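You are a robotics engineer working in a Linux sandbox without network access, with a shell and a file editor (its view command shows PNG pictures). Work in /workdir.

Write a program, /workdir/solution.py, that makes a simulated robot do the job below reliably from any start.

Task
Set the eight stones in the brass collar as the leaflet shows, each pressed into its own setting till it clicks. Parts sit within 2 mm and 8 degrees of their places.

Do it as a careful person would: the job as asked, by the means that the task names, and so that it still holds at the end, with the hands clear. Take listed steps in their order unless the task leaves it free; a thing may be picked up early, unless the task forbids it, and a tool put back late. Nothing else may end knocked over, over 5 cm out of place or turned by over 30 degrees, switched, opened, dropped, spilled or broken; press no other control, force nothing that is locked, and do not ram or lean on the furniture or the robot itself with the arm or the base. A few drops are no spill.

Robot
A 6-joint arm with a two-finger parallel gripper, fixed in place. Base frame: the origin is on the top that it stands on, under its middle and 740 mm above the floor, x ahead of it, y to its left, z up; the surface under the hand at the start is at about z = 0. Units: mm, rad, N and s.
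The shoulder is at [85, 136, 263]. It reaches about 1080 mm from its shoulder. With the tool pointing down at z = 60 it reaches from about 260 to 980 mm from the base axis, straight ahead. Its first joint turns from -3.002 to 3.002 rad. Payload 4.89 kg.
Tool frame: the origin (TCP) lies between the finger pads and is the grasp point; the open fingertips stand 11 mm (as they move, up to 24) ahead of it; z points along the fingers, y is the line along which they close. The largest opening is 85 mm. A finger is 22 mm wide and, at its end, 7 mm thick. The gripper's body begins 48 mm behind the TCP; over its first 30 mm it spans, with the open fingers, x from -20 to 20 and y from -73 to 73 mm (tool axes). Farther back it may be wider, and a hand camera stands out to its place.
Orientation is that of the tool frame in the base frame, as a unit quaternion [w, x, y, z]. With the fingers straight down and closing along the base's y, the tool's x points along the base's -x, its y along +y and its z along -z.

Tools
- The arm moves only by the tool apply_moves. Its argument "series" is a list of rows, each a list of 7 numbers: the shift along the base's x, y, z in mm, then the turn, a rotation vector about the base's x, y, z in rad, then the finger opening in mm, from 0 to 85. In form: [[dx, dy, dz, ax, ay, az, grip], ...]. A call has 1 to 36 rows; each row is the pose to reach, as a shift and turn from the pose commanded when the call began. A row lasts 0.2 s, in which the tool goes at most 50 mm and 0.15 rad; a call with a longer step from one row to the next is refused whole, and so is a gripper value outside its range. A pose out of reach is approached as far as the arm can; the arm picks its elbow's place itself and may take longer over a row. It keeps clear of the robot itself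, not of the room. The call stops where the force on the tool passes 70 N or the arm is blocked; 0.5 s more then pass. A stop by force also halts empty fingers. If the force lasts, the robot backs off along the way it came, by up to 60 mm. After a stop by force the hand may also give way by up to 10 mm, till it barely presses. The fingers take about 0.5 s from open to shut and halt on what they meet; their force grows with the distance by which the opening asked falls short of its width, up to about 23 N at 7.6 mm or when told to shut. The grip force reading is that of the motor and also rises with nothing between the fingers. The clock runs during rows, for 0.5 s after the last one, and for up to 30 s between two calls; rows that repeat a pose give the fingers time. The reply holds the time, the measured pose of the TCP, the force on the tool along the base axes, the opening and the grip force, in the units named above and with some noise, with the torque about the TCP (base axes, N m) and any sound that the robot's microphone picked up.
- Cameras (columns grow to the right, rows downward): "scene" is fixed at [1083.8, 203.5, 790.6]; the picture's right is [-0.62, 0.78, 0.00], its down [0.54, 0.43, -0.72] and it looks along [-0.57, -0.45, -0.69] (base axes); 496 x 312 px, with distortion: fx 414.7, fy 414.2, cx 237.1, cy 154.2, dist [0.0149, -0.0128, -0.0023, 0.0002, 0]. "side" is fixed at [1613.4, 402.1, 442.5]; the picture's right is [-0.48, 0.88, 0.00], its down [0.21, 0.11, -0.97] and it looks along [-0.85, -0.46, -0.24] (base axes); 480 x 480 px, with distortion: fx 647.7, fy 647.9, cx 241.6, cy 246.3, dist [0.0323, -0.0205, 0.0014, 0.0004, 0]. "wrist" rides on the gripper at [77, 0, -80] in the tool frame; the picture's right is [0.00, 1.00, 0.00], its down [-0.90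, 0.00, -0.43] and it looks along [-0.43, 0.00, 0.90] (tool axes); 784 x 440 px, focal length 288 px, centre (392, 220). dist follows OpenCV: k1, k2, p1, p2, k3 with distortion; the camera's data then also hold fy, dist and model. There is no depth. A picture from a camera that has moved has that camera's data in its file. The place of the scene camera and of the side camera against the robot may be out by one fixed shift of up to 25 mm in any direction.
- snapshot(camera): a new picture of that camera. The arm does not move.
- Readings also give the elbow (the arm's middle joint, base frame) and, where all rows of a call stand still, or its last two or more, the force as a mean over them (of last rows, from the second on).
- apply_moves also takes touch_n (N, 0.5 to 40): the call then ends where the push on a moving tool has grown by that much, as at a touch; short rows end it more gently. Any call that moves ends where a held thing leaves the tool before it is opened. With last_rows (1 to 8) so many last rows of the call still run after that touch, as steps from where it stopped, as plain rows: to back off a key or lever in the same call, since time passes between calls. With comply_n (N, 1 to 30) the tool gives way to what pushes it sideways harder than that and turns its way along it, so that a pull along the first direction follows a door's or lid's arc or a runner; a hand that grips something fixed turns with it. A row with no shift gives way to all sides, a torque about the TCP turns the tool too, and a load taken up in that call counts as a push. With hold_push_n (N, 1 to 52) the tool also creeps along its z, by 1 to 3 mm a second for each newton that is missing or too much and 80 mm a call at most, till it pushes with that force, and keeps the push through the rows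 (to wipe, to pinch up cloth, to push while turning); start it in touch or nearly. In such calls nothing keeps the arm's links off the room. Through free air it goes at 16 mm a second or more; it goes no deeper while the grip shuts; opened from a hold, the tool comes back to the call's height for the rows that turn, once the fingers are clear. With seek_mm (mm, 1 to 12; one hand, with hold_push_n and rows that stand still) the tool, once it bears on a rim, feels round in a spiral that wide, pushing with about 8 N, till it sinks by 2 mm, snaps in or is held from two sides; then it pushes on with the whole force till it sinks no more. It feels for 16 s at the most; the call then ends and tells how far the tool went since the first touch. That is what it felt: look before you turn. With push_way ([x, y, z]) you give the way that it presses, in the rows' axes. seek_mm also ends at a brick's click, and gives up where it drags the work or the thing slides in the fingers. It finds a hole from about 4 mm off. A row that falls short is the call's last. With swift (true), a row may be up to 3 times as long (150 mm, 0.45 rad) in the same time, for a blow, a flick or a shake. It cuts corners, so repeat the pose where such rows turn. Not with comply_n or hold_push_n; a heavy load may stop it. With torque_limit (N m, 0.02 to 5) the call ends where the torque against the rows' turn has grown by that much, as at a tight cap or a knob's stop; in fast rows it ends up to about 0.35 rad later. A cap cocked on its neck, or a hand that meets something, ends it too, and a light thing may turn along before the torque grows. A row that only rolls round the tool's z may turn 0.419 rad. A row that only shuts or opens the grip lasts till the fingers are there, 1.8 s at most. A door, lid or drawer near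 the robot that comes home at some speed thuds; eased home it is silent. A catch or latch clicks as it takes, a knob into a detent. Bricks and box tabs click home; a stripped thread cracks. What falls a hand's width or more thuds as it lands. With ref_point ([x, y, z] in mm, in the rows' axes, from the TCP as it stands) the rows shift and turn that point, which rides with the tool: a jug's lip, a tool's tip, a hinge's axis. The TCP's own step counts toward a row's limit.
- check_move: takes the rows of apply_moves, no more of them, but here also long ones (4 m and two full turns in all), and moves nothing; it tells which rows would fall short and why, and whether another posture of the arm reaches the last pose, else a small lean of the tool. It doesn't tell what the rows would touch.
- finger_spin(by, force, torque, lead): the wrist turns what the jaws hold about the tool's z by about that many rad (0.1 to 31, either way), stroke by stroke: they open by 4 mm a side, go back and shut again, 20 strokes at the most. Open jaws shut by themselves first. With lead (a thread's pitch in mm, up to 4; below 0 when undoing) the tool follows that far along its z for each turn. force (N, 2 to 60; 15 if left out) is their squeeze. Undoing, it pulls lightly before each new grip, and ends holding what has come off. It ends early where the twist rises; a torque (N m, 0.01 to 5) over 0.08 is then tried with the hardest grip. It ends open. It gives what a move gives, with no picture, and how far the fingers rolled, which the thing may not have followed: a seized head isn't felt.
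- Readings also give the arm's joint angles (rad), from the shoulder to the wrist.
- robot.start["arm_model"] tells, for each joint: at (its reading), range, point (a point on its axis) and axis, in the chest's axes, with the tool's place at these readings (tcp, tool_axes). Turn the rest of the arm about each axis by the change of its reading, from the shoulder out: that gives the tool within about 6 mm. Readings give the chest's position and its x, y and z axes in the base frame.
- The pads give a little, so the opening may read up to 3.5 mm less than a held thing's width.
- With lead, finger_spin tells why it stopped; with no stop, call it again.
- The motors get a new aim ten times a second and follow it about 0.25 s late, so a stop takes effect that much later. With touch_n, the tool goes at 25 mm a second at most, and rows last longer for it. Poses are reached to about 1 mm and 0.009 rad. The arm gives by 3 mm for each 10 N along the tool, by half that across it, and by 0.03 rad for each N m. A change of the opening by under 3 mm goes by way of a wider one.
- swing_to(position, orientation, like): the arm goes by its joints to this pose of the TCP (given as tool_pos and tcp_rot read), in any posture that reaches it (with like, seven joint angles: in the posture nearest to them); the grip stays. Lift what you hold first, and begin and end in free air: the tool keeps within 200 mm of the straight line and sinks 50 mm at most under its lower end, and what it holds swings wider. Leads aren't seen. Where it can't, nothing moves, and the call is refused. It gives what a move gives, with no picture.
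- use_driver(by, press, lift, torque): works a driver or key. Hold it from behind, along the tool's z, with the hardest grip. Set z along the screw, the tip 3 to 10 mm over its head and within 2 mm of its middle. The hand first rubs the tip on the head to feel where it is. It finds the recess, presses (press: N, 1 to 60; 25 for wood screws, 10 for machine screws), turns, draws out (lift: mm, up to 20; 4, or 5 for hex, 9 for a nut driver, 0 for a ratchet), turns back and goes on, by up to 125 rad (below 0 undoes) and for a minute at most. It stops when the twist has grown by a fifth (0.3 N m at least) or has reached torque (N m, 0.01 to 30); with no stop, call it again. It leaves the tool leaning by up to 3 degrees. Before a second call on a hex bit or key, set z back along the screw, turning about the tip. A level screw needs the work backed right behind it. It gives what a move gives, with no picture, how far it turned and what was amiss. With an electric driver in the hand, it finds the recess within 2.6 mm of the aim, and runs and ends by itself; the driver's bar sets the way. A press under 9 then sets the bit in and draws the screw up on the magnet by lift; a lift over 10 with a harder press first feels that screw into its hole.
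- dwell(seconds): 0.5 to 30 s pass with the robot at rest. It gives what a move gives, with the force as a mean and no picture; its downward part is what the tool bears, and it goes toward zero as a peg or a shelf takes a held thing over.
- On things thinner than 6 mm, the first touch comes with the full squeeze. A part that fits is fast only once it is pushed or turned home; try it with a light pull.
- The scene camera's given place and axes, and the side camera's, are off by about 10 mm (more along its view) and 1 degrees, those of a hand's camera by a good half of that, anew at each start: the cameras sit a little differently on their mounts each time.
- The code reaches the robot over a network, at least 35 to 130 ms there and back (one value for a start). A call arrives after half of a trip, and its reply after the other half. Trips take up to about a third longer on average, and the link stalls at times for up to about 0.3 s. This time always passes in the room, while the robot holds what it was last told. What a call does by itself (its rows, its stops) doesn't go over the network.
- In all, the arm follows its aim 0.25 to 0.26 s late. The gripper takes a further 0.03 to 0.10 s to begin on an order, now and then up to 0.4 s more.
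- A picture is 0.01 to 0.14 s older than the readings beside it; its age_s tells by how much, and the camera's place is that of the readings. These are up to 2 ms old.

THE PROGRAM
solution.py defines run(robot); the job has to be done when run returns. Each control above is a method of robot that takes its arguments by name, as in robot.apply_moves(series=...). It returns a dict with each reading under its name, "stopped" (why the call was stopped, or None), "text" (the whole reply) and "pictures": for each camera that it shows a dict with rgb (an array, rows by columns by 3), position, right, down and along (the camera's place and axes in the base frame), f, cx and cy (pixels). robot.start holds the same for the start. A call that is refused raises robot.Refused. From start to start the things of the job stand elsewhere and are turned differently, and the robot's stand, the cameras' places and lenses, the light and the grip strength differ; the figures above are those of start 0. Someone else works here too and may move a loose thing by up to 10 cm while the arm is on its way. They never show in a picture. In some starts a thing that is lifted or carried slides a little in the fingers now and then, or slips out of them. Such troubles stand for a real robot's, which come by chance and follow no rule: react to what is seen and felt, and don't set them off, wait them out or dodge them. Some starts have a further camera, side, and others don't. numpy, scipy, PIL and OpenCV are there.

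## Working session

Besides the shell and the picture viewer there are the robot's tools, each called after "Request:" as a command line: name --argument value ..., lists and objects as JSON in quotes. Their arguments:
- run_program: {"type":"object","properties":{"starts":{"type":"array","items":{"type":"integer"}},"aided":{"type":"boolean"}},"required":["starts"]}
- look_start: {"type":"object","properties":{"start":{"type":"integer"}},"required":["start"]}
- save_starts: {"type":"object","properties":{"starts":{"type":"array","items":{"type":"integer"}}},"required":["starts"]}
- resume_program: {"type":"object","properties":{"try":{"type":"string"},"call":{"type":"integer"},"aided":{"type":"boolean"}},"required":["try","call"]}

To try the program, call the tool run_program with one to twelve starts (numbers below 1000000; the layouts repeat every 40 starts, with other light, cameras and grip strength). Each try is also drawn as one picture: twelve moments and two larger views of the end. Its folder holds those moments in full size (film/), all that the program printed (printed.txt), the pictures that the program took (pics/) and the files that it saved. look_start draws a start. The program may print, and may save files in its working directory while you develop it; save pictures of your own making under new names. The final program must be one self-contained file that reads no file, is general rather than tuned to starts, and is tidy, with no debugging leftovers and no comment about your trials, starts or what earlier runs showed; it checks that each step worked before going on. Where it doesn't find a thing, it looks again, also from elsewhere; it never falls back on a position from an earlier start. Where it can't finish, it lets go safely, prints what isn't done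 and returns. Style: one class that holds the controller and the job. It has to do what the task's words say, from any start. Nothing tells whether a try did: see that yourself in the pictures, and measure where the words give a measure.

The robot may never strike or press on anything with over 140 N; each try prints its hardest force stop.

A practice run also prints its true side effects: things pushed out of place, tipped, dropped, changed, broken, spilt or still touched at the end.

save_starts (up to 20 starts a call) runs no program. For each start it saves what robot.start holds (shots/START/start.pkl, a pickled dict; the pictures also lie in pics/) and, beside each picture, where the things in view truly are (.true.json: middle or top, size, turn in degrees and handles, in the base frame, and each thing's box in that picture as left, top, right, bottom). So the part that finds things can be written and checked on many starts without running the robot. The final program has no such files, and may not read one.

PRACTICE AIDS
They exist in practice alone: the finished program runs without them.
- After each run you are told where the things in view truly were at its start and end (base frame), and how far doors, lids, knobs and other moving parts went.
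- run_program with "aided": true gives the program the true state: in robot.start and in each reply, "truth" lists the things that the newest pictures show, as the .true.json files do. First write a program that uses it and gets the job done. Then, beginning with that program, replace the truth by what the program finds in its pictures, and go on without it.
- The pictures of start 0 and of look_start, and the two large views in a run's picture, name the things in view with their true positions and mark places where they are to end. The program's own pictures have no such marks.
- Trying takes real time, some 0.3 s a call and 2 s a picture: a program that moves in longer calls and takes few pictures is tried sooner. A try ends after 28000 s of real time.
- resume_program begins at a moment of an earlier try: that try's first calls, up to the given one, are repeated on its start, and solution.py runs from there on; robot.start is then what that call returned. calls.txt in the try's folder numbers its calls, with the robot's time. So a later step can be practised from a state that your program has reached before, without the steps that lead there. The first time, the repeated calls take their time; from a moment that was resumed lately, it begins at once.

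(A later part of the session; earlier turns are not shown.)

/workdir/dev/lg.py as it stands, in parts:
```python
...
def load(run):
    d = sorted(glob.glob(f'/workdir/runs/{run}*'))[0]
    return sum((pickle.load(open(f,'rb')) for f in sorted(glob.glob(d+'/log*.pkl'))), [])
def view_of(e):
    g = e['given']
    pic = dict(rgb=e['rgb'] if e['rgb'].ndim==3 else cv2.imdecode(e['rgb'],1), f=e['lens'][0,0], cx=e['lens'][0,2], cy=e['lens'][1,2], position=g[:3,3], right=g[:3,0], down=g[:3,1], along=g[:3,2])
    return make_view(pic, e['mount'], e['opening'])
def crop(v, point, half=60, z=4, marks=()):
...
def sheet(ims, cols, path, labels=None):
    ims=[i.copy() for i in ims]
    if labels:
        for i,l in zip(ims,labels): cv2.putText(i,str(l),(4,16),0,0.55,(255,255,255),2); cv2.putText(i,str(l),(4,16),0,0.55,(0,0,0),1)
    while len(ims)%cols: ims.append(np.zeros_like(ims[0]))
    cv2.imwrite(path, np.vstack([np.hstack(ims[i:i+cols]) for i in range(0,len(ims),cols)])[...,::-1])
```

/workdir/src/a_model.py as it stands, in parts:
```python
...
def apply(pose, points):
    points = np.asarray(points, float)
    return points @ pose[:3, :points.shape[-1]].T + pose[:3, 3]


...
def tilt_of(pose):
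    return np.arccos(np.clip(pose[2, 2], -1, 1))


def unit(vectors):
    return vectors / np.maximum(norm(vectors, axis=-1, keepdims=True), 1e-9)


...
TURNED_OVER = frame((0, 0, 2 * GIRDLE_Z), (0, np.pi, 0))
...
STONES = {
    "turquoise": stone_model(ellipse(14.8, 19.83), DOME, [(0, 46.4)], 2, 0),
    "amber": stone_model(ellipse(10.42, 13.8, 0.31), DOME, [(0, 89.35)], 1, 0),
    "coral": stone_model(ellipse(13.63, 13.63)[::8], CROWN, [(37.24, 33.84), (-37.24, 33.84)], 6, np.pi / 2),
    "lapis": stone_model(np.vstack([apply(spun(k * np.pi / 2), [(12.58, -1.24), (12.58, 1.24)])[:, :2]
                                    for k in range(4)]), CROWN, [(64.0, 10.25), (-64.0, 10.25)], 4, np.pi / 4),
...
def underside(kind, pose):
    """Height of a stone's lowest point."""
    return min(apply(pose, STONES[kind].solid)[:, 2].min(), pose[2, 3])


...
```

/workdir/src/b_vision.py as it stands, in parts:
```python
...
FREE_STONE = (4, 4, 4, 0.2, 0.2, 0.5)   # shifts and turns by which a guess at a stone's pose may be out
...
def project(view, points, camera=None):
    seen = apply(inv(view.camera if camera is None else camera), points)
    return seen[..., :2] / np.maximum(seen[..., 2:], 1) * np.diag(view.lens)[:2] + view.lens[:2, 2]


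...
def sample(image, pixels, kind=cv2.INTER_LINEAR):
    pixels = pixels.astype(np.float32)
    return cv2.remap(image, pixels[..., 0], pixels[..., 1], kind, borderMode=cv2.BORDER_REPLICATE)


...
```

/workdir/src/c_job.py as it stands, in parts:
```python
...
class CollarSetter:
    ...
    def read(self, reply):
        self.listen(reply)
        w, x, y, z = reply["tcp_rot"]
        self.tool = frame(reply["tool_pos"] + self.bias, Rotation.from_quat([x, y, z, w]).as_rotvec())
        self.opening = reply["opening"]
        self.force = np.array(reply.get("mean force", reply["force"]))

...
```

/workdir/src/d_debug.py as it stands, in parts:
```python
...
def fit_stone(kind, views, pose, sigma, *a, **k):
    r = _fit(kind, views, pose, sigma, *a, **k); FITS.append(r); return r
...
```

Request:
run_program --starts '[7,2]' --aided true

```text
start 7: the program ran to its end; ended at 1148 s after 1249 calls; force stops 0; side effects: none; picture: runs/026_start7/film.png
truly, at the start (base frame, mm): oval turquoise stone middle [571.0, -316.0, 7.0], turned -45.0 degrees; teardrop amber stone middle [248.0, -232.0, 7.0], turned -128.0 degrees; six-sided coral stone middle [467.0, -126.0, 7.0], turned 82.0 degrees; six-sided coral stone middle [625.0, -524.0, 11.0], turned 105.0 degrees; square lapis stone middle [566.0, -691.0, 7.0], turned 138.0 degrees; square lapis stone middle [334.0, -170.0, 7.0], turned -88.0 degrees; round jade stone middle [493.0, -415.0, 7.0], turned -111.0 degrees; round jade stone middle [271.0, -162.0, 11.0], turned 171.0 degrees; stone tray middle [263.0, -73.0, 5.0], turned 137.0 degrees; brass collar middle [387.0, -320.0, 17.0], turned 135.0 degrees
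truly, at the end (base frame, mm): oval turquoise stone middle [571.0, -316.0, 7.0], turned -45.0 degrees; teardrop amber stone middle [372.0, -330.0, 29.0], turned -129.0 degrees; six-sided coral stone middle [467.0, -126.0, 7.0], turned 82.0 degrees; six-sided coral stone middle [625.0, -524.0, 11.0], turned 105.0 degrees; square lapis stone middle [566.0, -691.0, 7.0], turned 138.0 degrees; square lapis stone middle [334.0, -170.0, 7.0], turned -88.0 degrees; round jade stone middle [493.0, -415.0, 7.0], turned -111.0 degrees; round jade stone middle [271.0, -162.0, 11.0], turned 171.0 degrees; brass collar middle [387.0, -320.0, 17.0], turned 135.0 degrees; leaflet middle [237.0, -512.0, 133.0], turned 140.0 degrees; stone tray middle [580.0, -499.0, 5.0], turned 133.0 degrees; stone tray middle [263.0, -73.0, 5.0], turned 137.0 degrees
ld 103 [359.0, -349.0, 38.0] open 0 lifted 0 [339.0, -341.0, 26.0]
RESULT amber None lean 1.08 model 70 held 110 [359.0, -347.0, 38.0] open 180 lifted 180 [367.0, -356.0, 26.0]
RESULT amber [(0, 12), 78, 10] lean 1.09 model 85 held 83 [358.0, -348.0, 38.0] open 180 lifted 180 [344.0, -338.0, 26.0]
RESULT amber [(0, 12), 78, 26] lean 1.08 model 80 held 77 [360.0, -349.0, 38.0] open 90 lifted 90 [355.0, -351.0, 29.0]
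fixed amber 180
RESULT amber [(0, 12), 66, 26] lean 1.07 model 78 held 78 [359.0, -349.0, 38.0] open 90 lifted 90 [357.0, -354.0, 29.0]
RESULT amber [(6, 18), 66, 26] lean 0.96 model 92 held 91 [360.0, -349.0, 33.0] open 90 lifted 90 [349.0, -358.0, 29.0]
RESULT amber [(0, 12), 84, 26] lean 1.08 model 86 held 84 [360.0, -347.0, 38.0] open 180 lifted 180 [353.0, -329.0, 26.0]
RESULT amber [(6, 18), 78, 26] lean 1.06 model 78 held 78 [361.0, -348.0, 42.0] open 180 lifted 180 [343.0, -331.0, 26.0]
RESULT amber [(0, 12), 78, 10] lean 1.08 model 78 held 76 [360.0, -348.0, 38.0] open 90 lifted 90 [354.0, -349.0, 29.0]
Trouble RuntimeError('the grip on the amber stone failed')
RESULT amber [(0, 12), 78, 26] lean 1.06 model 80 held 78 [360.0, -349.0, 38.0] open 180 lifted 180 [344.0, -341.0, 26.0]
RESULT amber [(0, 12), 66, 26] lean 1.01 model 83 held 81 [359.0, -349.0, 37.0] open 180 lifted 180 [345.0, -337.0, 26.0]
RESULT amber [(6, 18), 66, 26] lean 1.07 model 78 held 78 [359.0, -348.0, 42.0] open 180 lifted 180 [346.0, -331.0, 26.0]
RESULT amber [(0, 12), 84, 26] lean 0.94 model 84 held 85 [359.0, -348.0, 38.0] open 180 lifted 180 [375.0, -347.0, 26.0]
fixed amber 180
RESULT amber [(6, 18), 78, 26] lean 1.08 model 78 held 76 [361.0, -349.0, 34.0] open 180 lifted 180 [332.0, -344.0, 26.0]
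RESULT amber [(0, 12), 78, 10] lean 1.09 model 85 held 83 [360.0, -348.0, 38.0] open 180 lifted 180 [354.0, -331.0, 26.0]
RESULT amber [(0, 12), 78, 26] lean 1.06 model 87 held 86 [361.0, -348.0, 38.0] open 180 lifted 180 [349.0, -337.0, 26.0]
RESULT amber [(0, 12), 66, 26] lean 0.97 model 92 held 91 [358.0, -349.0, 38.0] open 90 lifted 90 [362.0, -346.0, 29.0]
RESULT amber [(6, 18), 66, 26] lean 1.05 model 77 held 78 [359.0, -347.0, 41.0] open 180 lifted 180 [341.0, -331.0, 26.0]
RESULT amber [(0, 12), 84, 26] lean 0.98 model 84 held 83 [359.0, -349.0, 37.0] open 180 lifted 180 [377.0, -342.0, 26.0]
fixed amber 180
RESULT amber [(6, 18), 78, 26] lean 1.08 model 78 held 78 [361.0, -349.0, 42.0] open 90 lifted 90 [372.0, -330.0, 29.0]
END t 1147.9 clicks 0 looks 165

start 2: the program ran to its end; ended at 1080 s after 1169 calls; force stops 0; side effects: none; picture: runs/026_start2/film.png
truly, at the start (base frame, mm): oval turquoise stone middle [806.0, 448.0, 7.0], turned 19.0 degrees; teardrop amber stone middle [479.0, -22.0, 7.0], turned 70.0 degrees; six-sided coral stone middle [384.0, -53.0, 11.0], turned -68.0 degrees; six-sided coral stone middle [674.0, 218.0, 11.0], turned -161.0 degrees; square lapis stone middle [766.0, 154.0, 7.0], turned -49.0 degrees; square lapis stone middle [529.0, -79.0, 7.0], turned 111.0 degrees; round jade stone middle [881.0, 259.0, 7.0], turned 121.0 degrees; round jade stone middle [281.0, 121.0, 7.0], turned -65.0 degrees
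truly, at the end (base frame, mm): oval turquoise stone middle [806.0, 448.0, 7.0], turned 19.0 degrees; teardrop amber stone middle [570.0, 56.0, 26.0], turned -157.0 degrees; six-sided coral stone middle [384.0, -53.0, 11.0], turned -68.0 degrees; six-sided coral stone middle [674.0, 218.0, 11.0], turned -161.0 degrees; square lapis stone middle [766.0, 154.0, 7.0], turned -49.0 degrees; square lapis stone middle [529.0, -79.0, 7.0], turned 111.0 degrees; round jade stone middle [881.0, 259.0, 7.0], turned 121.0 degrees; round jade stone middle [281.0, 121.0, 7.0], turned -65.0 degrees; brass collar middle [532.0, 104.0, 17.0], turned -135.0 degrees; stone tray middle [727.0, 256.0, 5.0], turned -125.0 degrees; leaflet middle [804.0, -19.0, 133.0], turned -138.0 degrees; stone tray middle [341.0, -90.0, 5.0], turned -131.0 degrees
, 38.0] open 90 lifted 90 [561.0, 71.0, 29.0]
RESULT amber [(0, 12), 78, 26] lean 1.01 model 78 held 74 [560.0, 75.0, 38.0] open 180 lifted 180 [575.0, 86.0, 26.0]
RESULT amber [(0, 12), 66, 26] lean 1.06 model 73 held 71 [562.0, 76.0, 39.0] open 180 lifted 180 [583.0, 83.0, 26.0]
fixed amber 180
RESULT amber [(6, 18), 66, 26] lean 1.09 model 71 held 70 [561.0, 77.0, 43.0] open 0 lifted 0 [576.0, 91.0, 26.0]
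RESULT amber None lean 1.08 model 77 held 103 [560.0, 76.0, 39.0] open 90 lifted 90 [565.0, 76.0, 29.0]
RESULT amber None lean 1.08 model 70 held 110 [562.0, 78.0, 39.0] open 180 lifted 180 [557.0, 67.0, 26.0]
RESULT amber [(0, 12), 84, 26] lean 0.87 model 84 held 82 [561.0, 76.0, 36.0] open 180 lifted 180 [556.0, 58.0, 26.0]
RESULT amber [(6, 18), 78, 26] lean 1.06 model 78 held 77 [560.0, 77.0, 35.0] open 180 lifted 180 [544.0, 73.0, 26.0]
RESULT amber [(0, 12), 78, 10] lean 1.01 model 78 held 74 [561.0, 76.0, 38.0] open 180 lifted 180 [559.0, 57.0, 26.0]
RESULT amber [(0, 12), 78, 26] lean 1.06 model 80 held 78 [561.0, 76.0, 38.0] open 180 lifted 180 [562.0, 57.0, 26.0]
RESULT amber [(0, 12), 66, 26] lean 1.09 model 73 held 70 [559.0, 77.0, 39.0] open 0 lifted 0 [566.0, 84.0, 26.0]
RESULT amber None lean 1.08 model 77 held 103 [562.0, 77.0, 38.0] open 180 lifted 180 [573.0, 82.0, 26.0]
RESULT amber [(6, 18), 66, 26] lean 1.07 model 73 held 71 [560.0, 75.0, 42.0] open 180 lifted 180 [567.0, 53.0, 26.0]
RESULT amber [(0, 12), 84, 26] lean 0.98 model 84 held 82 [561.0, 78.0, 37.0] open 180 lifted 180 [545.0, 73.0, 26.0]
RESULT amber [(6, 18), 78, 26] lean 1.08 model 78 held 78 [561.0, 77.0, 43.0] open 90 lifted 90 [558.0, 75.0, 33.0]
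Trouble RuntimeError('the amber stone is no longer where it was')
fixed amber 180
RESULT amber [(0, 12), 78, 10] lean 1.06 model 80 held 78 [560.0, 75.0, 38.0] open 180 lifted 180 [568.0, 91.0, 26.0]
fixed amber 180
RESULT amber [(0, 12), 78, 26] lean 1.0 model 78 held 74 [560.0, 74.0, 38.0] open 90 lifted 90 [563.0, 76.0, 29.0]
RESULT amber [(0, 12), 66, 26] lean 1.0 model 83 held 81 [562.0, 75.0, 38.0] open 180 lifted 180 [546.0, 67.0, 26.0]
RESULT amber [(6, 18), 66, 26] lean 1.06 model 71 held 72 [561.0, 77.0, 43.0] open 180 lifted 180 [574.0, 53.0, 26.0]
RESULT amber [(0, 12), 84, 26] lean 0.86 model 84 held 83 [562.0, 75.0, 36.0] open 180 lifted 180 [550.0, 63.0, 26.0]
RESULT amber [(6, 18), 78, 26] lean 1.06 model 78 held 78 [560.0, 75.0, 41.0] open 180 lifted 180 [570.0, 56.0, 26.0]
END t 1080.0 clicks 0 looks 158
```

```bash
cd /workdir; for d in runs/026*; do cat $d/printed.txt | cut -c1-170; grep SHORT $d/detail.txt | cut -c1-400 | head -3; done
```

```text
Trouble RuntimeError('the fingers met something beside the amber stone')
RESULT amber None lean 1.08 model 77 held 103 [561.0, 76.0, 38.0] open 90 lifted 90 [563.0, 72.0, 29.0]
RESULT amber [(0, 12), 78, 10] lean 1.09 model 78 held 76 [560.0, 76.0, 38.0] open 90 lifted 90 [561.0, 71.0, 29.0]
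RESULT amber [(0, 12), 78, 26] lean 1.01 model 78 held 74 [560.0, 75.0, 38.0] open 180 lifted 180 [575.0, 86.0, 26.0]
RESULT amber [(0, 12), 66, 26] lean 1.06 model 73 held 71 [562.0, 76.0, 39.0] open 180 lifted 180 [583.0, 83.0, 26.0]
fixed amber 180
RESULT amber [(6, 18), 66, 26] lean 1.09 model 71 held 70 [561.0, 77.0, 43.0] open 0 lifted 0 [576.0, 91.0, 26.0]
RESULT amber None lean 1.08 model 77 held 103 [560.0, 76.0, 39.0] open 90 lifted 90 [565.0, 76.0, 29.0]
RESULT amber None lean 1.08 model 70 held 110 [562.0, 78.0, 39.0] open 180 lifted 180 [557.0, 67.0, 26.0]
RESULT amber [(0, 12), 84, 26] lean 0.87 model 84 held 82 [561.0, 76.0, 36.0] open 180 lifted 180 [556.0, 58.0, 26.0]
RESULT amber [(6, 18), 78, 26] lean 1.06 model 78 held 77 [560.0, 77.0, 35.0] open 180 lifted 180 [544.0, 73.0, 26.0]
RESULT amber [(0, 12), 78, 10] lean 1.01 model 78 held 74 [561.0, 76.0, 38.0] open 180 lifted 180 [559.0, 57.0, 26.0]
RESULT amber [(0, 12), 78, 26] lean 1.06 model 80 held 78 [561.0, 76.0, 38.0] open 180 lifted 180 [562.0, 57.0, 26.0]
RESULT amber [(0, 12), 66, 26] lean 1.09 model 73 held 70 [559.0, 77.0, 39.0] open 0 lifted 0 [566.0, 84.0, 26.0]
RESULT amber None lean 1.08 model 77 held 103 [562.0, 77.0, 38.0] open 180 lifted 180 [573.0, 82.0, 26.0]
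RESULT amber [(6, 18), 66, 26] lean 1.07 model 73 held 71 [560.0, 75.0, 42.0] open 180 lifted 180 [567.0, 53.0, 26.0]
RESULT amber [(0, 12), 84, 26] lean 0.98 model 84 held 82 [561.0, 78.0, 37.0] open 180 lifted 180 [545.0, 73.0, 26.0]
RESULT amber [(6, 18), 78, 26] lean 1.08 model 78 held 78 [561.0, 77.0, 43.0] open 90 lifted 90 [558.0, 75.0, 33.0]
Trouble RuntimeError('the amber stone is no longer where it was')
fixed amber 180
RESULT amber [(0, 12), 78, 10] lean 1.06 model 80 held 78 [560.0, 75.0, 38.0] open 180 lifted 180 [568.0, 91.0, 26.0]
fixed amber 180
RESULT amber [(0, 12), 78, 26] lean 1.0 model 78 held 74 [560.0, 74.0, 38.0] open 90 lifted 90 [563.0, 76.0, 29.0]
RESULT amber [(0, 12), 66, 26] lean 1.0 model 83 held 81 [562.0, 75.0, 38.0] open 180 lifted 180 [546.0, 67.0, 26.0]
RESULT amber [(6, 18), 66, 26] lean 1.06 model 71 held 72 [561.0, 77.0, 43.0] open 180 lifted 180 [574.0, 53.0, 26.0]
RESULT amber [(0, 12), 84, 26] lean 0.86 model 84 held 83 [562.0, 75.0, 36.0] open 180 lifted 180 [550.0, 63.0, 26.0]
RESULT amber [(6, 18), 78, 26] lean 1.06 model 78 held 78 [560.0, 75.0, 41.0] open 180 lifted 180 [570.0, 56.0, 26.0]
END t 1080.0 clicks 0 looks 158
RESULT amber None lean 1.08 model 77 held 103 [359.0, -349.0, 38.0] open 0 lifted 0 [339.0, -341.0, 26.0]
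RESULT amber None lean 1.08 model 70 held 110 [359.0, -347.0, 38.0] open 180 lifted 180 [367.0, -356.0, 26.0]
RESULT amber [(0, 12), 78, 10] lean 1.09 model 85 held 83 [358.0, -348.0, 38.0] open 180 lifted 180 [344.0, -338.0, 26.0]
RESULT amber [(0, 12), 78, 26] lean 1.08 model 80 held 77 [360.0, -349.0, 38.0] open 90 lifted 90 [355.0, -351.0, 29.0]
fixed amber 180
RESULT amber [(0, 12), 66, 26] lean 1.07 model 78 held 78 [359.0, -349.0, 38.0] open 90 lifted 90 [357.0, -354.0, 29.0]
RESULT amber [(6, 18), 66, 26] lean 0.96 model 92 held 91 [360.0, -349.0, 33.0] open 90 lifted 90 [349.0, -358.0, 29.0]
RESULT amber [(0, 12), 84, 26] lean 1.08 model 86 held 84 [360.0, -347.0, 38.0] open 180 lifted 180 [353.0, -329.0, 26.0]
RESULT amber [(6, 18), 78, 26] lean 1.06 model 78 held 78 [361.0, -348.0, 42.0] open 180 lifted 180 [343.0, -331.0, 26.0]
RESULT amber [(0, 12), 78, 10] lean 1.08 model 78 held 76 [360.0, -348.0, 38.0] open 90 lifted 90 [354.0, -349.0, 29.0]
Trouble RuntimeError('the grip on the amber stone failed')
RESULT amber [(0, 12), 78, 26] lean 1.06 model 80 held 78 [360.0, -349.0, 38.0] open 180 lifted 180 [344.0, -341.0, 26.0]
RESULT amber [(0, 12), 66, 26] lean 1.01 model 83 held 81 [359.0, -349.0, 37.0] open 180 lifted 180 [345.0, -337.0, 26.0]
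RESULT amber [(6, 18), 66, 26] lean 1.07 model 78 held 78 [359.0, -348.0, 42.0] open 180 lifted 180 [346.0, -331.0, 26.0]
RESULT amber [(0, 12), 84, 26] lean 0.94 model 84 held 85 [359.0, -348.0, 38.0] open 180 lifted 180 [375.0, -347.0, 26.0]
fixed amber 180
RESULT amber [(6, 18), 78, 26] lean 1.08 model 78 held 76 [361.0, -349.0, 34.0] open 180 lifted 180 [332.0, -344.0, 26.0]
RESULT amber [(0, 12), 78, 10] lean 1.09 model 85 held 83 [360.0, -348.0, 38.0] open 180 lifted 180 [354.0, -331.0, 26.0]
RESULT amber [(0, 12), 78, 26] lean 1.06 model 87 held 86 [361.0, -348.0, 38.0] open 180 lifted 180 [349.0, -337.0, 26.0]
RESULT amber [(0, 12), 66, 26] lean 0.97 model 92 held 91 [358.0, -349.0, 38.0] open 90 lifted 90 [362.0, -346.0, 29.0]
RESULT amber [(6, 18), 66, 26] lean 1.05 model 77 held 78 [359.0, -347.0, 41.0] open 180 lifted 180 [341.0, -331.0, 26.0]
RESULT amber [(0, 12), 84, 26] lean 0.98 model 84 held 83 [359.0, -349.0, 37.0] open 180 lifted 180 [377.0, -342.0, 26.0]
fixed amber 180
RESULT amber [(6, 18), 78, 26] lean 1.08 model 78 held 78 [361.0, -349.0, 42.0] open 90 lifted 90 [372.0, -330.0, 29.0]
END t 1147.9 clicks 0 looks 165
```

```bash
cd /workdir; grep -h "WAY\|refit.*n=2" runs/025*/detail.txt runs/026*/detail.txt runs/021_start85/detail.txt | python -c "
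import sys,re,collections
C=collections.Counter(); way=None
for l in sys.stdin:
    if 'WAY' in l: way=l; continue
    t=re.search(r'\] tilt (\d+)( WRONG)?\s*$',l)
    if not t: continue
    C[(t[1], bool(way), bool(t[2]))]+=1
    if way and t[2]: print(way.strip()[:200]); print(l.strip()[:150])
    way=None
for k in sorted(C): print(k,C[k])
"
```

```text
WAY [19.2] [tilt 2 z 21.0 q [0.88 0.9  0.53]] [tilt 179 z 18.1 q [0.93 0.88 0.51]]
refit amber n=2 [343.4 -344.4 19.2 yaw -37.8 tilt 0.0] q 0.64 (free z 21.6 tilt 1 q 0.89) | err [-0.6 -0.4 -0.3] tilt 180 WRONG
WAY [19.2] [tilt 2 z 21.0 q [0.88 0.87 0.66]] [tilt 178 z 18.3 q [0.93 0.87 0.58]]
refit amber n=2 [375.9 -344.4 19.2 yaw -10.7 tilt 0.0] q 0.72 (free z 21.4 tilt 1 q 0.87) | err [-0.1 -0.4 -0.3] tilt 180 WRONG
WAY [19.2] [tilt 3 z 20.9 q [0.84 0.86 0.66]] [tilt 178 z 18.3 q [0.97 0.9  0.58]]
refit amber n=2 [373.5 -345.8 19.2 yaw -4.0 tilt 0.0] q 0.70 (free z 21.2 tilt 1 q 0.87) | err [-0.5  0.2 -0.3] tilt 180 WRONG
WAY [19.2] [tilt 1 z 21.1 q [0.86 0.83 0.64]] [tilt 179 z 18.4 q [0.94 0.86 0.67]]
refit amber n=2 [371.4 -360.6 19.2 yaw 114.6 tilt 0.0] q 0.63 (free z 21.4 tilt 2 q 0.84) | err [-0.6  0.4 -0.3] tilt 180 WRONG
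WAY [19.2] [tilt 1 z 21.0 q [0.87 0.83 0.63]] [tilt 179 z 18.2 q [0.98 0.79 0.72]]
refit amber n=2 [359.4 -347.0 19.2 yaw -60.9 tilt 0.0] q 0.62 (free z 21.5 tilt 1 q 0.78) | err [-0.6 -0.  -0.3] tilt 180 WRONG
WAY [19.2] [tilt 2 z 21.1 q [0.82 0.8  0.57]] [tilt 177 z 18.3 q [0.96 0.83 0.49]]
refit amber n=2 [372.6 -354.3 19.2 yaw -13.0 tilt 0.0] q 0.74 (free z 21.3 tilt 1 q 0.82) | err [-0.4 -0.3 -0.3] tilt 180 WRONG
WAY [19.2] [tilt 2 z 21.0 q [0.89 0.86 0.7 ]] [tilt 178 z 18.5 q [0.99 0.86 0.6 ]]
refit amber n=2 [372.0 -353.8 19.2 yaw 4.8 tilt 0.0] q 0.69 (free z 21.5 tilt 1 q 0.83) | err [-0.   0.2 -0.3] tilt 180 WRONG
WAY [19.2] [tilt 1 z 21.0 q [0.93 0.89 0.7 ]] [tilt 178 z 18.4 q [0.96 0.86 0.62]]
refit amber n=2 [372.5 -352.2 19.2 yaw 8.8 tilt 0.0] q 0.67 (free z 21.4 tilt 1 q 0.89) | err [-0.5 -0.2 -0.3] tilt 180 WRONG
WAY [19.2] [tilt 1 z 21.0 q [0.91 0.86 0.69]] [tilt 178 z 18.4 q [0.97 0.86 0.72]]
refit amber n=2 [372.2 -346.7 19.2 yaw 21.0 tilt 0.0] q 0.66 (free z 21.4 tilt 1 q 0.82) | err [ 0.2  0.3 -0.3] tilt 180 WRONG
WAY [19.2] [tilt 3 z 20.5 q [0.81 0.8  0.69]] [tilt 178 z 18.2 q [0.91 0.76 0.63]]
refit amber n=2 [372.4 -352.0 19.2 yaw 39.8 tilt 0.0] q 0.64 (free z 21.1 tilt 3 q 0.81) | err [-0.6  0.  -0.3] tilt 180 WRONG
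WAY [19.2] [tilt 2 z 21.0 q [0.82 0.88 0.72]] [tilt 177 z 18.5 q [0.92 0.89 0.73]]
refit amber n=2 [582.5 82.9 19.2 yaw -161.9 tilt 0.0] q 0.63 (free z 21.4 tilt 2 q 0.88) | err [-0.5 -0.1 -0.3] tilt 180 WRONG
WAY [19.2] [tilt 3 z 21.1 q [0.73 0.66 0.62]] [tilt 176 z 18.4 q [0.81 0.59 0.69]]
refit amber n=2 [565.4 69.1 19.2 yaw -73.0 tilt 0.0] q 0.52 (free z 21.3 tilt 2 q 0.76) | err [ 0.4 -0.9 -0.3] tilt 180 WRONG
WAY [19.2] [tilt 1 z 21.2 q [0.84 0.81 0.63]] [tilt 176 z 18.6 q [0.93 0.81 0.59]]
refit amber n=2 [568.0 90.3 19.2 yaw -119.8 tilt 0.0] q 0.76 (free z 21.3 tilt 3 q 0.84) | err [-0.  -0.7 -0.3] tilt 180 WRONG
WAY [19.2] [tilt 0 z 21.2 q [0.81 0.88 0.77]] [tilt 178 z 18.6 q [0.87 0.88 0.69]]
refit amber n=2 [355.2 -350.7 19.2 yaw 179.4 tilt 0.0] q 0.72 (free z 21.7 tilt 2 q 0.84) | err [-0.8  0.3 -0.3] tilt 180 WRONG
WAY [19.2] [tilt 2 z 21.1 q [0.86 0.82 0.61]] [tilt 179 z 18.5 q [0.9  0.84 0.6 ]]
refit amber n=2 [375.2 -347.6 19.2 yaw 4.5 tilt 0.0] q 0.82 (free z 21.3 tilt 1 q 0.81) | err [ 0.2 -0.6 -0.3] tilt 180 WRONG
WAY [19.2] [tilt 1 z 21.1 q [0.88 0.86 0.68]] [tilt 177 z 18.6 q [0.97 0.86 0.66]]
refit amber n=2 [376.5 -341.7 19.2 yaw 2.0 tilt 0.0] q 0.67 (free z 21.4 tilt 1 q 0.88) | err [-0.5  0.3 -0.3] tilt 180 WRONG
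('0', False, False) 19
('0', True, False) 5
('180', False, False) 6
('180', False, True) 24
('180', True, False) 51
('180', True, True) 16
('90', True, False) 26
```

```bash
cd /workdir; cat dev/lg.py; cat dev/u9.py
```

```text
"""helpers to view logged looks"""
import pickle, sys, glob, numpy as np, cv2
exec(open('/workdir/src/a_model.py').read()+open('/workdir/src/b_vision.py').read()+open('/workdir/src/c_job.py').read())
def load(run):
    d = sorted(glob.glob(f'/workdir/runs/{run}*'))[0]
    return sum((pickle.load(open(f,'rb')) for f in sorted(glob.glob(d+'/log*.pkl'))), [])
def view_of(e):
    g = e['given']
    pic = dict(rgb=e['rgb'] if e['rgb'].ndim==3 else cv2.imdecode(e['rgb'],1), f=e['lens'][0,0], cx=e['lens'][0,2], cy=e['lens'][1,2], position=g[:3,3], right=g[:3,0], down=g[:3,1], along=g[:3,2])
    return make_view(pic, e['mount'], e['opening'])
def crop(v, point, half=60, z=4, marks=()):
    c = project(v, np.array(point,float)[None])[0]
    M = np.array([[z,0,half*z-z*c[0]],[0,z,half*z-z*c[1]]])
    im = cv2.warpAffine(v.rgb.astype(np.uint8), M, (2*half*z,2*half*z), flags=cv2.INTER_CUBIC)
    for pts,col in marks:
        for p in pts:
            q = (p-c)*z+half*z
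            cv2.circle(im,(int(round(q[0])),int(round(q[1]))),1,col,-1)
    return im
def outline_px(v, kind, pose):
    w,_ = silhouette(v, apply(pose, STONES[kind].solid))
    return project(v, apply(pose, w@STONES[kind].solid))
def sheet(ims, cols, path, labels=None):
    ims=[i.copy() for i in ims]
    if labels:
        for i,l in zip(ims,labels): cv2.putText(i,str(l),(4,16),0,0.55,(255,255,255),2); cv2.putText(i,str(l),(4,16),0,0.55,(0,0,0),1)
    while len(ims)%cols: ims.append(np.zeros_like(ims[0]))
    cv2.imwrite(path, np.vstack([np.hstack(ims[i:i+cols]) for i in range(0,len(ims),cols)])[...,::-1])
"""re-measures every logged stone with the present code"""
exec(open('/workdir/dev/lg.py').read())
np.set_printoptions(suppress=True, precision=1, linewidth=220)
import sys
for run in sys.argv[1:]:
    L=load(run)
    for i,e in enumerate(L):
        if not (e['caller'].endswith('inspect') and i+1<len(L) and 'aslant' in L[i+1]['caller']): continue
        n=3 if i+2<len(L) and 'aslant' in L[i+2]['caller'] else 2
        if 'fit' not in L[i+n-1]: continue
        kind,old=L[i+n-1]['fit']; views=[view_of(x) for x in L[i:i+n]]
        c=apply(old,(0,0,6.5)); t=min([t for t in e['truth'] if kind in t['name']],key=lambda t:norm(np.array(t['centre'])-c))
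        place=min((p for p,_ in colour_patches(views[0],kind,views[0].hand)),key=lambda p:norm(p-c))
        poses=stone_poses(kind,views[:2],place); me=SimpleNamespace(collar=e['collar'],settings=[]); me.heights=lambda p: CollarSetter.heights(me,p); floors=CollarSetter.floors(me,views[0],apply(poses[-1],STONES[kind].solid))
        pose=poses[0]; need=len(poses)>1 or tilt_of(pose)>0.2 or underside(kind,pose)>1.8
        if need: pose=likeliest_pose(kind,views,poses,floors)
        free=pose
        pose,q=refit_stone(kind,views[:2],pose,floors)
        print(run,i,kind,len(poses),need,n,floors,t['foot_top_z'][0],'free tilt',round(np.degrees(tilt_of(free))),'z',round(underside(kind,free)-t['foot_top_z'][0],1),'q',round(q,2),'tilt',round(np.degrees(tilt_of(pose))),t['tilt'],apply(pose,(0,0,6.5))-t['centre'], 'WRONG'*int(abs(np.degrees(tilt_of(pose))-t['tilt'])>20))
```

```bash
cd /workdir; cat > dev/v1.py <<'E'
exec(open('/workdir/dev/lg.py').read())
def cases(runs):
    for run in runs:
        L=load(run)
        for i,e in enumerate(L):
            if not (e['caller'].endswith('inspect') and i+1<len(L) and 'aslant' in L[i+1]['caller']): continue
            n=3 if i+2<len(L) and 'aslant' in L[i+2]['caller'] else 2
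            if 'fit' not in L[i+n-1] or not e['truth']: continue
            kind,old=L[i+n-1]['fit']; c=apply(old,(0,0,6.5))
            ts=[t for t in e['truth'] if kind in t['name']]
            if not ts: continue
            t=min(ts,key=lambda t:norm(np.array(t['centre'])-c))
            yield run,i,kind,old,t,L[i:i+n]
if __name__=='__main__':
    ims=[];labs=[];seen={}
    for run,i,kind,old,t,es in cases(['026_start2','026_start7','021_start85','018_start7','021_start18']):
        key=(run,kind,t['tilt'])
        if len(es)<3 or t['tilt'] not in (0,180) or key in seen or kind not in('amber','turquoise','jade'): continue
        seen[key]=1
        for e in es: ims.append(crop(view_of(e),t['centre'],35,3)); labs.append(f"{run[4:]} {t['tilt']}")
    sheet(ims,6,'/workdir/dev/o.png',labs)
E
python dev/v1.py
```

```text
(no output)
```

View /workdir/dev/o.png

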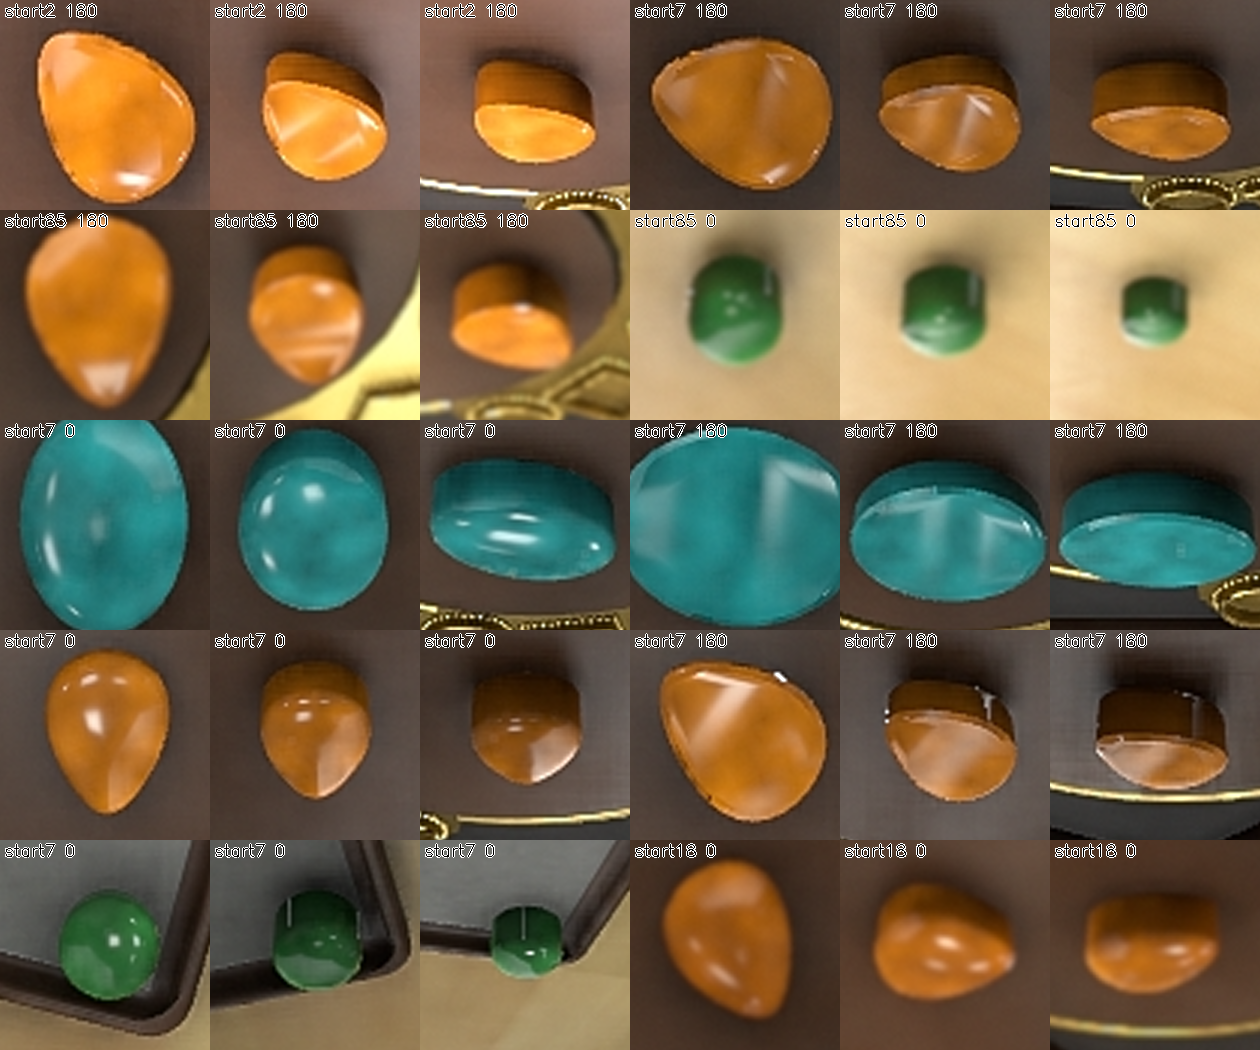

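```bash
cd /workdir; cat > dev/mkset.py <<'E'
import sys; sys.argv=sys.argv; __name__='x'
exec(open('/workdir/dev/v1.py').read())
import os
out=[]
for d in sorted(glob.glob('/workdir/runs/0*')):
    run=os.path.basename(d)
    if run<'015' or not glob.glob(d+'/log*.pkl'): continue
    n=0
    for run,i,kind,old,t,es in cases([run]):
        out.append((run,i,kind,old,t,[{k:e[k] for k in ('rgb','given','lens','opening','mount','collar')} for e in es])); n+=1
    print(run,n)
pickle.dump(out,open('/workdir/dev/set.pkl','wb'))
E
python dev/mkset.py | tr '\n' ';'; cat > dev/v2.py <<'E'
exec(open('/workdir/dev/lg.py').read())
np.set_printoptions(suppress=True, precision=2, linewidth=220)
S=pickle.load(open('/workdir/dev/set.pkl','rb'))
def profile(kind, view, pose):
    o=STONES[kind].outline
    t=np.linspace(0,len(o),96,endpoint=False); ring=np.c_[[np.interp(t,np.arange(len(o)+1),np.r_[c,c[0]]) for c in o.T]].T
    pts=apply(pose,np.c_[ring,np.full(len(ring),0.3)])
    px=project(view,pts); down=project(view,apply(pose,np.c_[ring,np.full(len(ring),5)]))-px
    n=unit(np.roll(px,-1,0)-np.roll(px,1,0))[:,::-1]*(1,-1); n*=np.sign(((px-px.mean(0))*n).sum(1))[:,None]
    near=(n*unit(down)).sum(1)>0.6
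    off=np.arange(-8,8.1,0.5)
    return sample(view.light,px[near,None]+n[near,None]*off[:,None])
res=[]
for run,i,kind,old,t,es in S:
    if not (t['tilt']<8 or t['tilt']>170): continue
    views=[view_of(e) for e in es]
    down=t['tilt']>90 or (kind=='lapis' and run.startswith('018') and tilt_of(old)>2)
    pose=old@TURNED_OVER if tilt_of(old)<1.5 else old
    pose,q=fit_stone(kind,views[:2],pose,FREE_STONE,(4,3,2))
    up,qu=fit_stone(kind,views[:2],pose@TURNED_OVER,FREE_STONE,(4,3,2))
    res.append((run,i,kind,down,[profile(kind,v,pose) for v in views[1:]],q,qu,underside(kind,up)-t['foot_top_z'][0]))
pickle.dump(res,open('/workdir/dev/prof.pkl','wb'))
print(len(res))
E
python dev/v2.py
```

```text
017_start2 25;017_start7 23;018_start7 33;019_start40 11;019_start45 52;019_start50 12;019_start53 13;019_start68 8;019_start71 15;021_start16 10;021_start18 22;021_start37 11;021_start39 11;021_start4 16;021_start85 25;025_start7 53;026_start2 31;026_start7 32;371
```

```bash
cd /workdir; cat > dev/v3.py <<'E'
import pickle,numpy as np,collections
np.set_printoptions(suppress=True, precision=2, linewidth=220)
R=pickle.load(open('/workdir/dev/prof.pkl','rb'))
def feat(p):
    step=np.median(p[:,:-4]-p[:,4:],0)   # 2 px falls, centred from -7 to 7
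    c=len(step)//2
    k=c-5+step[c-5:c+6].argmax()
    side=(step[k-5]+step[k+5])/2
    return step[k], step[k]-side, (k-c)/2
G=collections.defaultdict(list)
for run,i,kind,down,ps,q,qu,z in R:
    for j,p in enumerate(ps): G[kind,j,down].append((*feat(p),z,run,i))
for k in sorted(G):
    a=np.array([g[:4] for g in G[k]])
    print(k,len(a),'step',np.percentile(a[:,0],[0,5,50,95,100]),'sharp',np.percentile(a[:,1],[0,5,50,95,100]),'off',np.percentile(a[:,2],[5,50,95]),'z',np.percentile(a[:,3],[5,50,95]))
for kind in ('amber','jade','turquoise'):
    print(kind,'worst up',[(round(float(g[1]),2),g[4:]) for g in sorted(G[kind,0,False],key=lambda g:-g[1])[:4]]); print('  worst down',[(round(float(g[1]),2),g[4:]) for g in sorted(G[kind,0,True],key=lambda g:g[1])[:4]])
E
python dev/v3.py
```

```text
('amber', 0, False) 71 step [0.14 0.16 0.22 0.3  0.37] sharp [0.05 0.08 0.12 0.19 0.33] off [-1.5 -0.5  1. ] z [-0.4   0.34  1.56]
('amber', 0, True) 96 step [0.27 0.48 0.58 0.81 0.92] sharp [0.21 0.35 0.44 0.77 0.86] off [0.  0.5 1.5] z [1.93 2.87 3.69]
('amber', 1, False) 13 step [0.18 0.19 0.23 0.29 0.3 ] sharp [0.07 0.08 0.13 0.16 0.17] off [-1.4 -0.5  2.2] z [-0.32  0.23  1.98]
('amber', 1, True) 72 step [0.25 0.46 0.69 0.87 0.9 ] sharp [0.12 0.35 0.59 0.82 0.89] off [0.   0.75 2.5 ] z [2.38 3.1  3.73]
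('coral', 0, False) 42 step [0.18 0.19 0.35 0.84 0.9 ] sharp [0.14 0.17 0.33 0.76 0.93] off [-0.97  0.5   1.95] z [-1.23  0.3   1.75]
('coral', 0, True) 3 step [0.63 0.65 0.82 0.85 0.86] sharp [0.53 0.55 0.75 0.8  0.81] off [-2. -2. -2.] z [3.1  3.62 4.39]
('coral', 1, False) 12 step [0.27 0.32 0.48 0.6  0.61] sharp [0.25 0.32 0.47 0.58 0.59] off [-0.5   1.25  2.5 ] z [0.12 1.02 2.14]
('coral', 1, True) 3 step [0.26 0.26 0.29 0.64 0.68] sharp [0.13 0.14 0.2  0.53 0.57] off [-1.95 -1.5   0.3 ] z [3.1  3.62 4.39]
('jade', 0, False) 77 step [0.04 0.05 0.15 0.3  0.35] sharp [0.05 0.06 0.13 0.23 0.3 ] off [-2.  -1.   0.5] z [-0.31  0.9   1.67]
('jade', 1, False) 12 step [0.21 0.21 0.26 0.27 0.27] sharp [0.01 0.06 0.15 0.19 0.2 ] off [-0.95  1.25  2.5 ] z [0.08 0.99 1.67]
('lapis', 0, False) 51 step [-0.01  0.1   0.33  0.62  0.72] sharp [0.13 0.18 0.39 0.72 0.82] off [-0.75  0.    1.  ] z [-0.95  0.73  2.17]
('lapis', 0, True) 2 step [0.22 0.22 0.26 0.3  0.31] sharp [0.11 0.11 0.15 0.18 0.18] off [-1. -1. -1.] z [3.93 4.13 4.33]
('lapis', 1, False) 19 step [0.01 0.07 0.36 0.73 0.82] sharp [0.12 0.13 0.4  0.85 0.9 ] off [-1.05  1.    2.5 ] z [-4.58  1.46  2.41]
('lapis', 1, True) 2 step [0.3  0.3  0.33 0.36 0.37] sharp [0.2  0.21 0.22 0.23 0.23] off [-0.85  0.5   1.85] z [3.93 4.13 4.33]
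('turquoise', 0, False) 26 step [0.01 0.16 0.26 0.38 0.39] sharp [0.   0.08 0.2  0.29 0.3 ] off [-1.  -0.5  0. ] z [-0.3   0.28  1.17]
('turquoise', 0, True) 3 step [0.77 0.77 0.78 0.78 0.79] sharp [0.71 0.71 0.71 0.74 0.74] off [0.55 1.   1.  ] z [3.62 4.08 4.1 ]
('turquoise', 1, False) 11 step [0.   0.11 0.26 0.27 0.27] sharp [0.   0.07 0.16 0.19 0.2 ] off [-1.25 -0.5   1.25] z [0.14 0.53 1.31]
('turquoise', 1, True) 3 step [0.87 0.87 0.91 0.91 0.91] sharp [0.87 0.87 0.88 0.92 0.92] off [0.6  1.5  1.95] z [3.62 4.08 4.1 ]
amber worst up [(0.33, ('019_start45', 14)), (0.22, ('017_start7', 45)), (0.2, ('018_start7', 72)), (0.19, ('017_start2', 33))]
  worst down [(0.21, ('021_start85', 21)), (0.3, ('025_start7', 43)), (0.33, ('021_start85', 36)), (0.34, ('021_start85', 81))]
jade worst up [(0.3, ('019_start71', 58)), (0.28, ('017_start2', 107)), (0.25, ('017_start2', 95)), (0.24, ('017_start2', 103))]
  worst down []
turquoise worst up [(0.3, ('017_start2', 17)), (0.3, ('017_start2', 21)), (0.28, ('017_start7', 25)), (0.28, ('017_start2', 25))]
  worst down [(0.71, ('018_start7', 21)), (0.71, ('018_start7', 25)), (0.74, ('018_start7', 18))]
```

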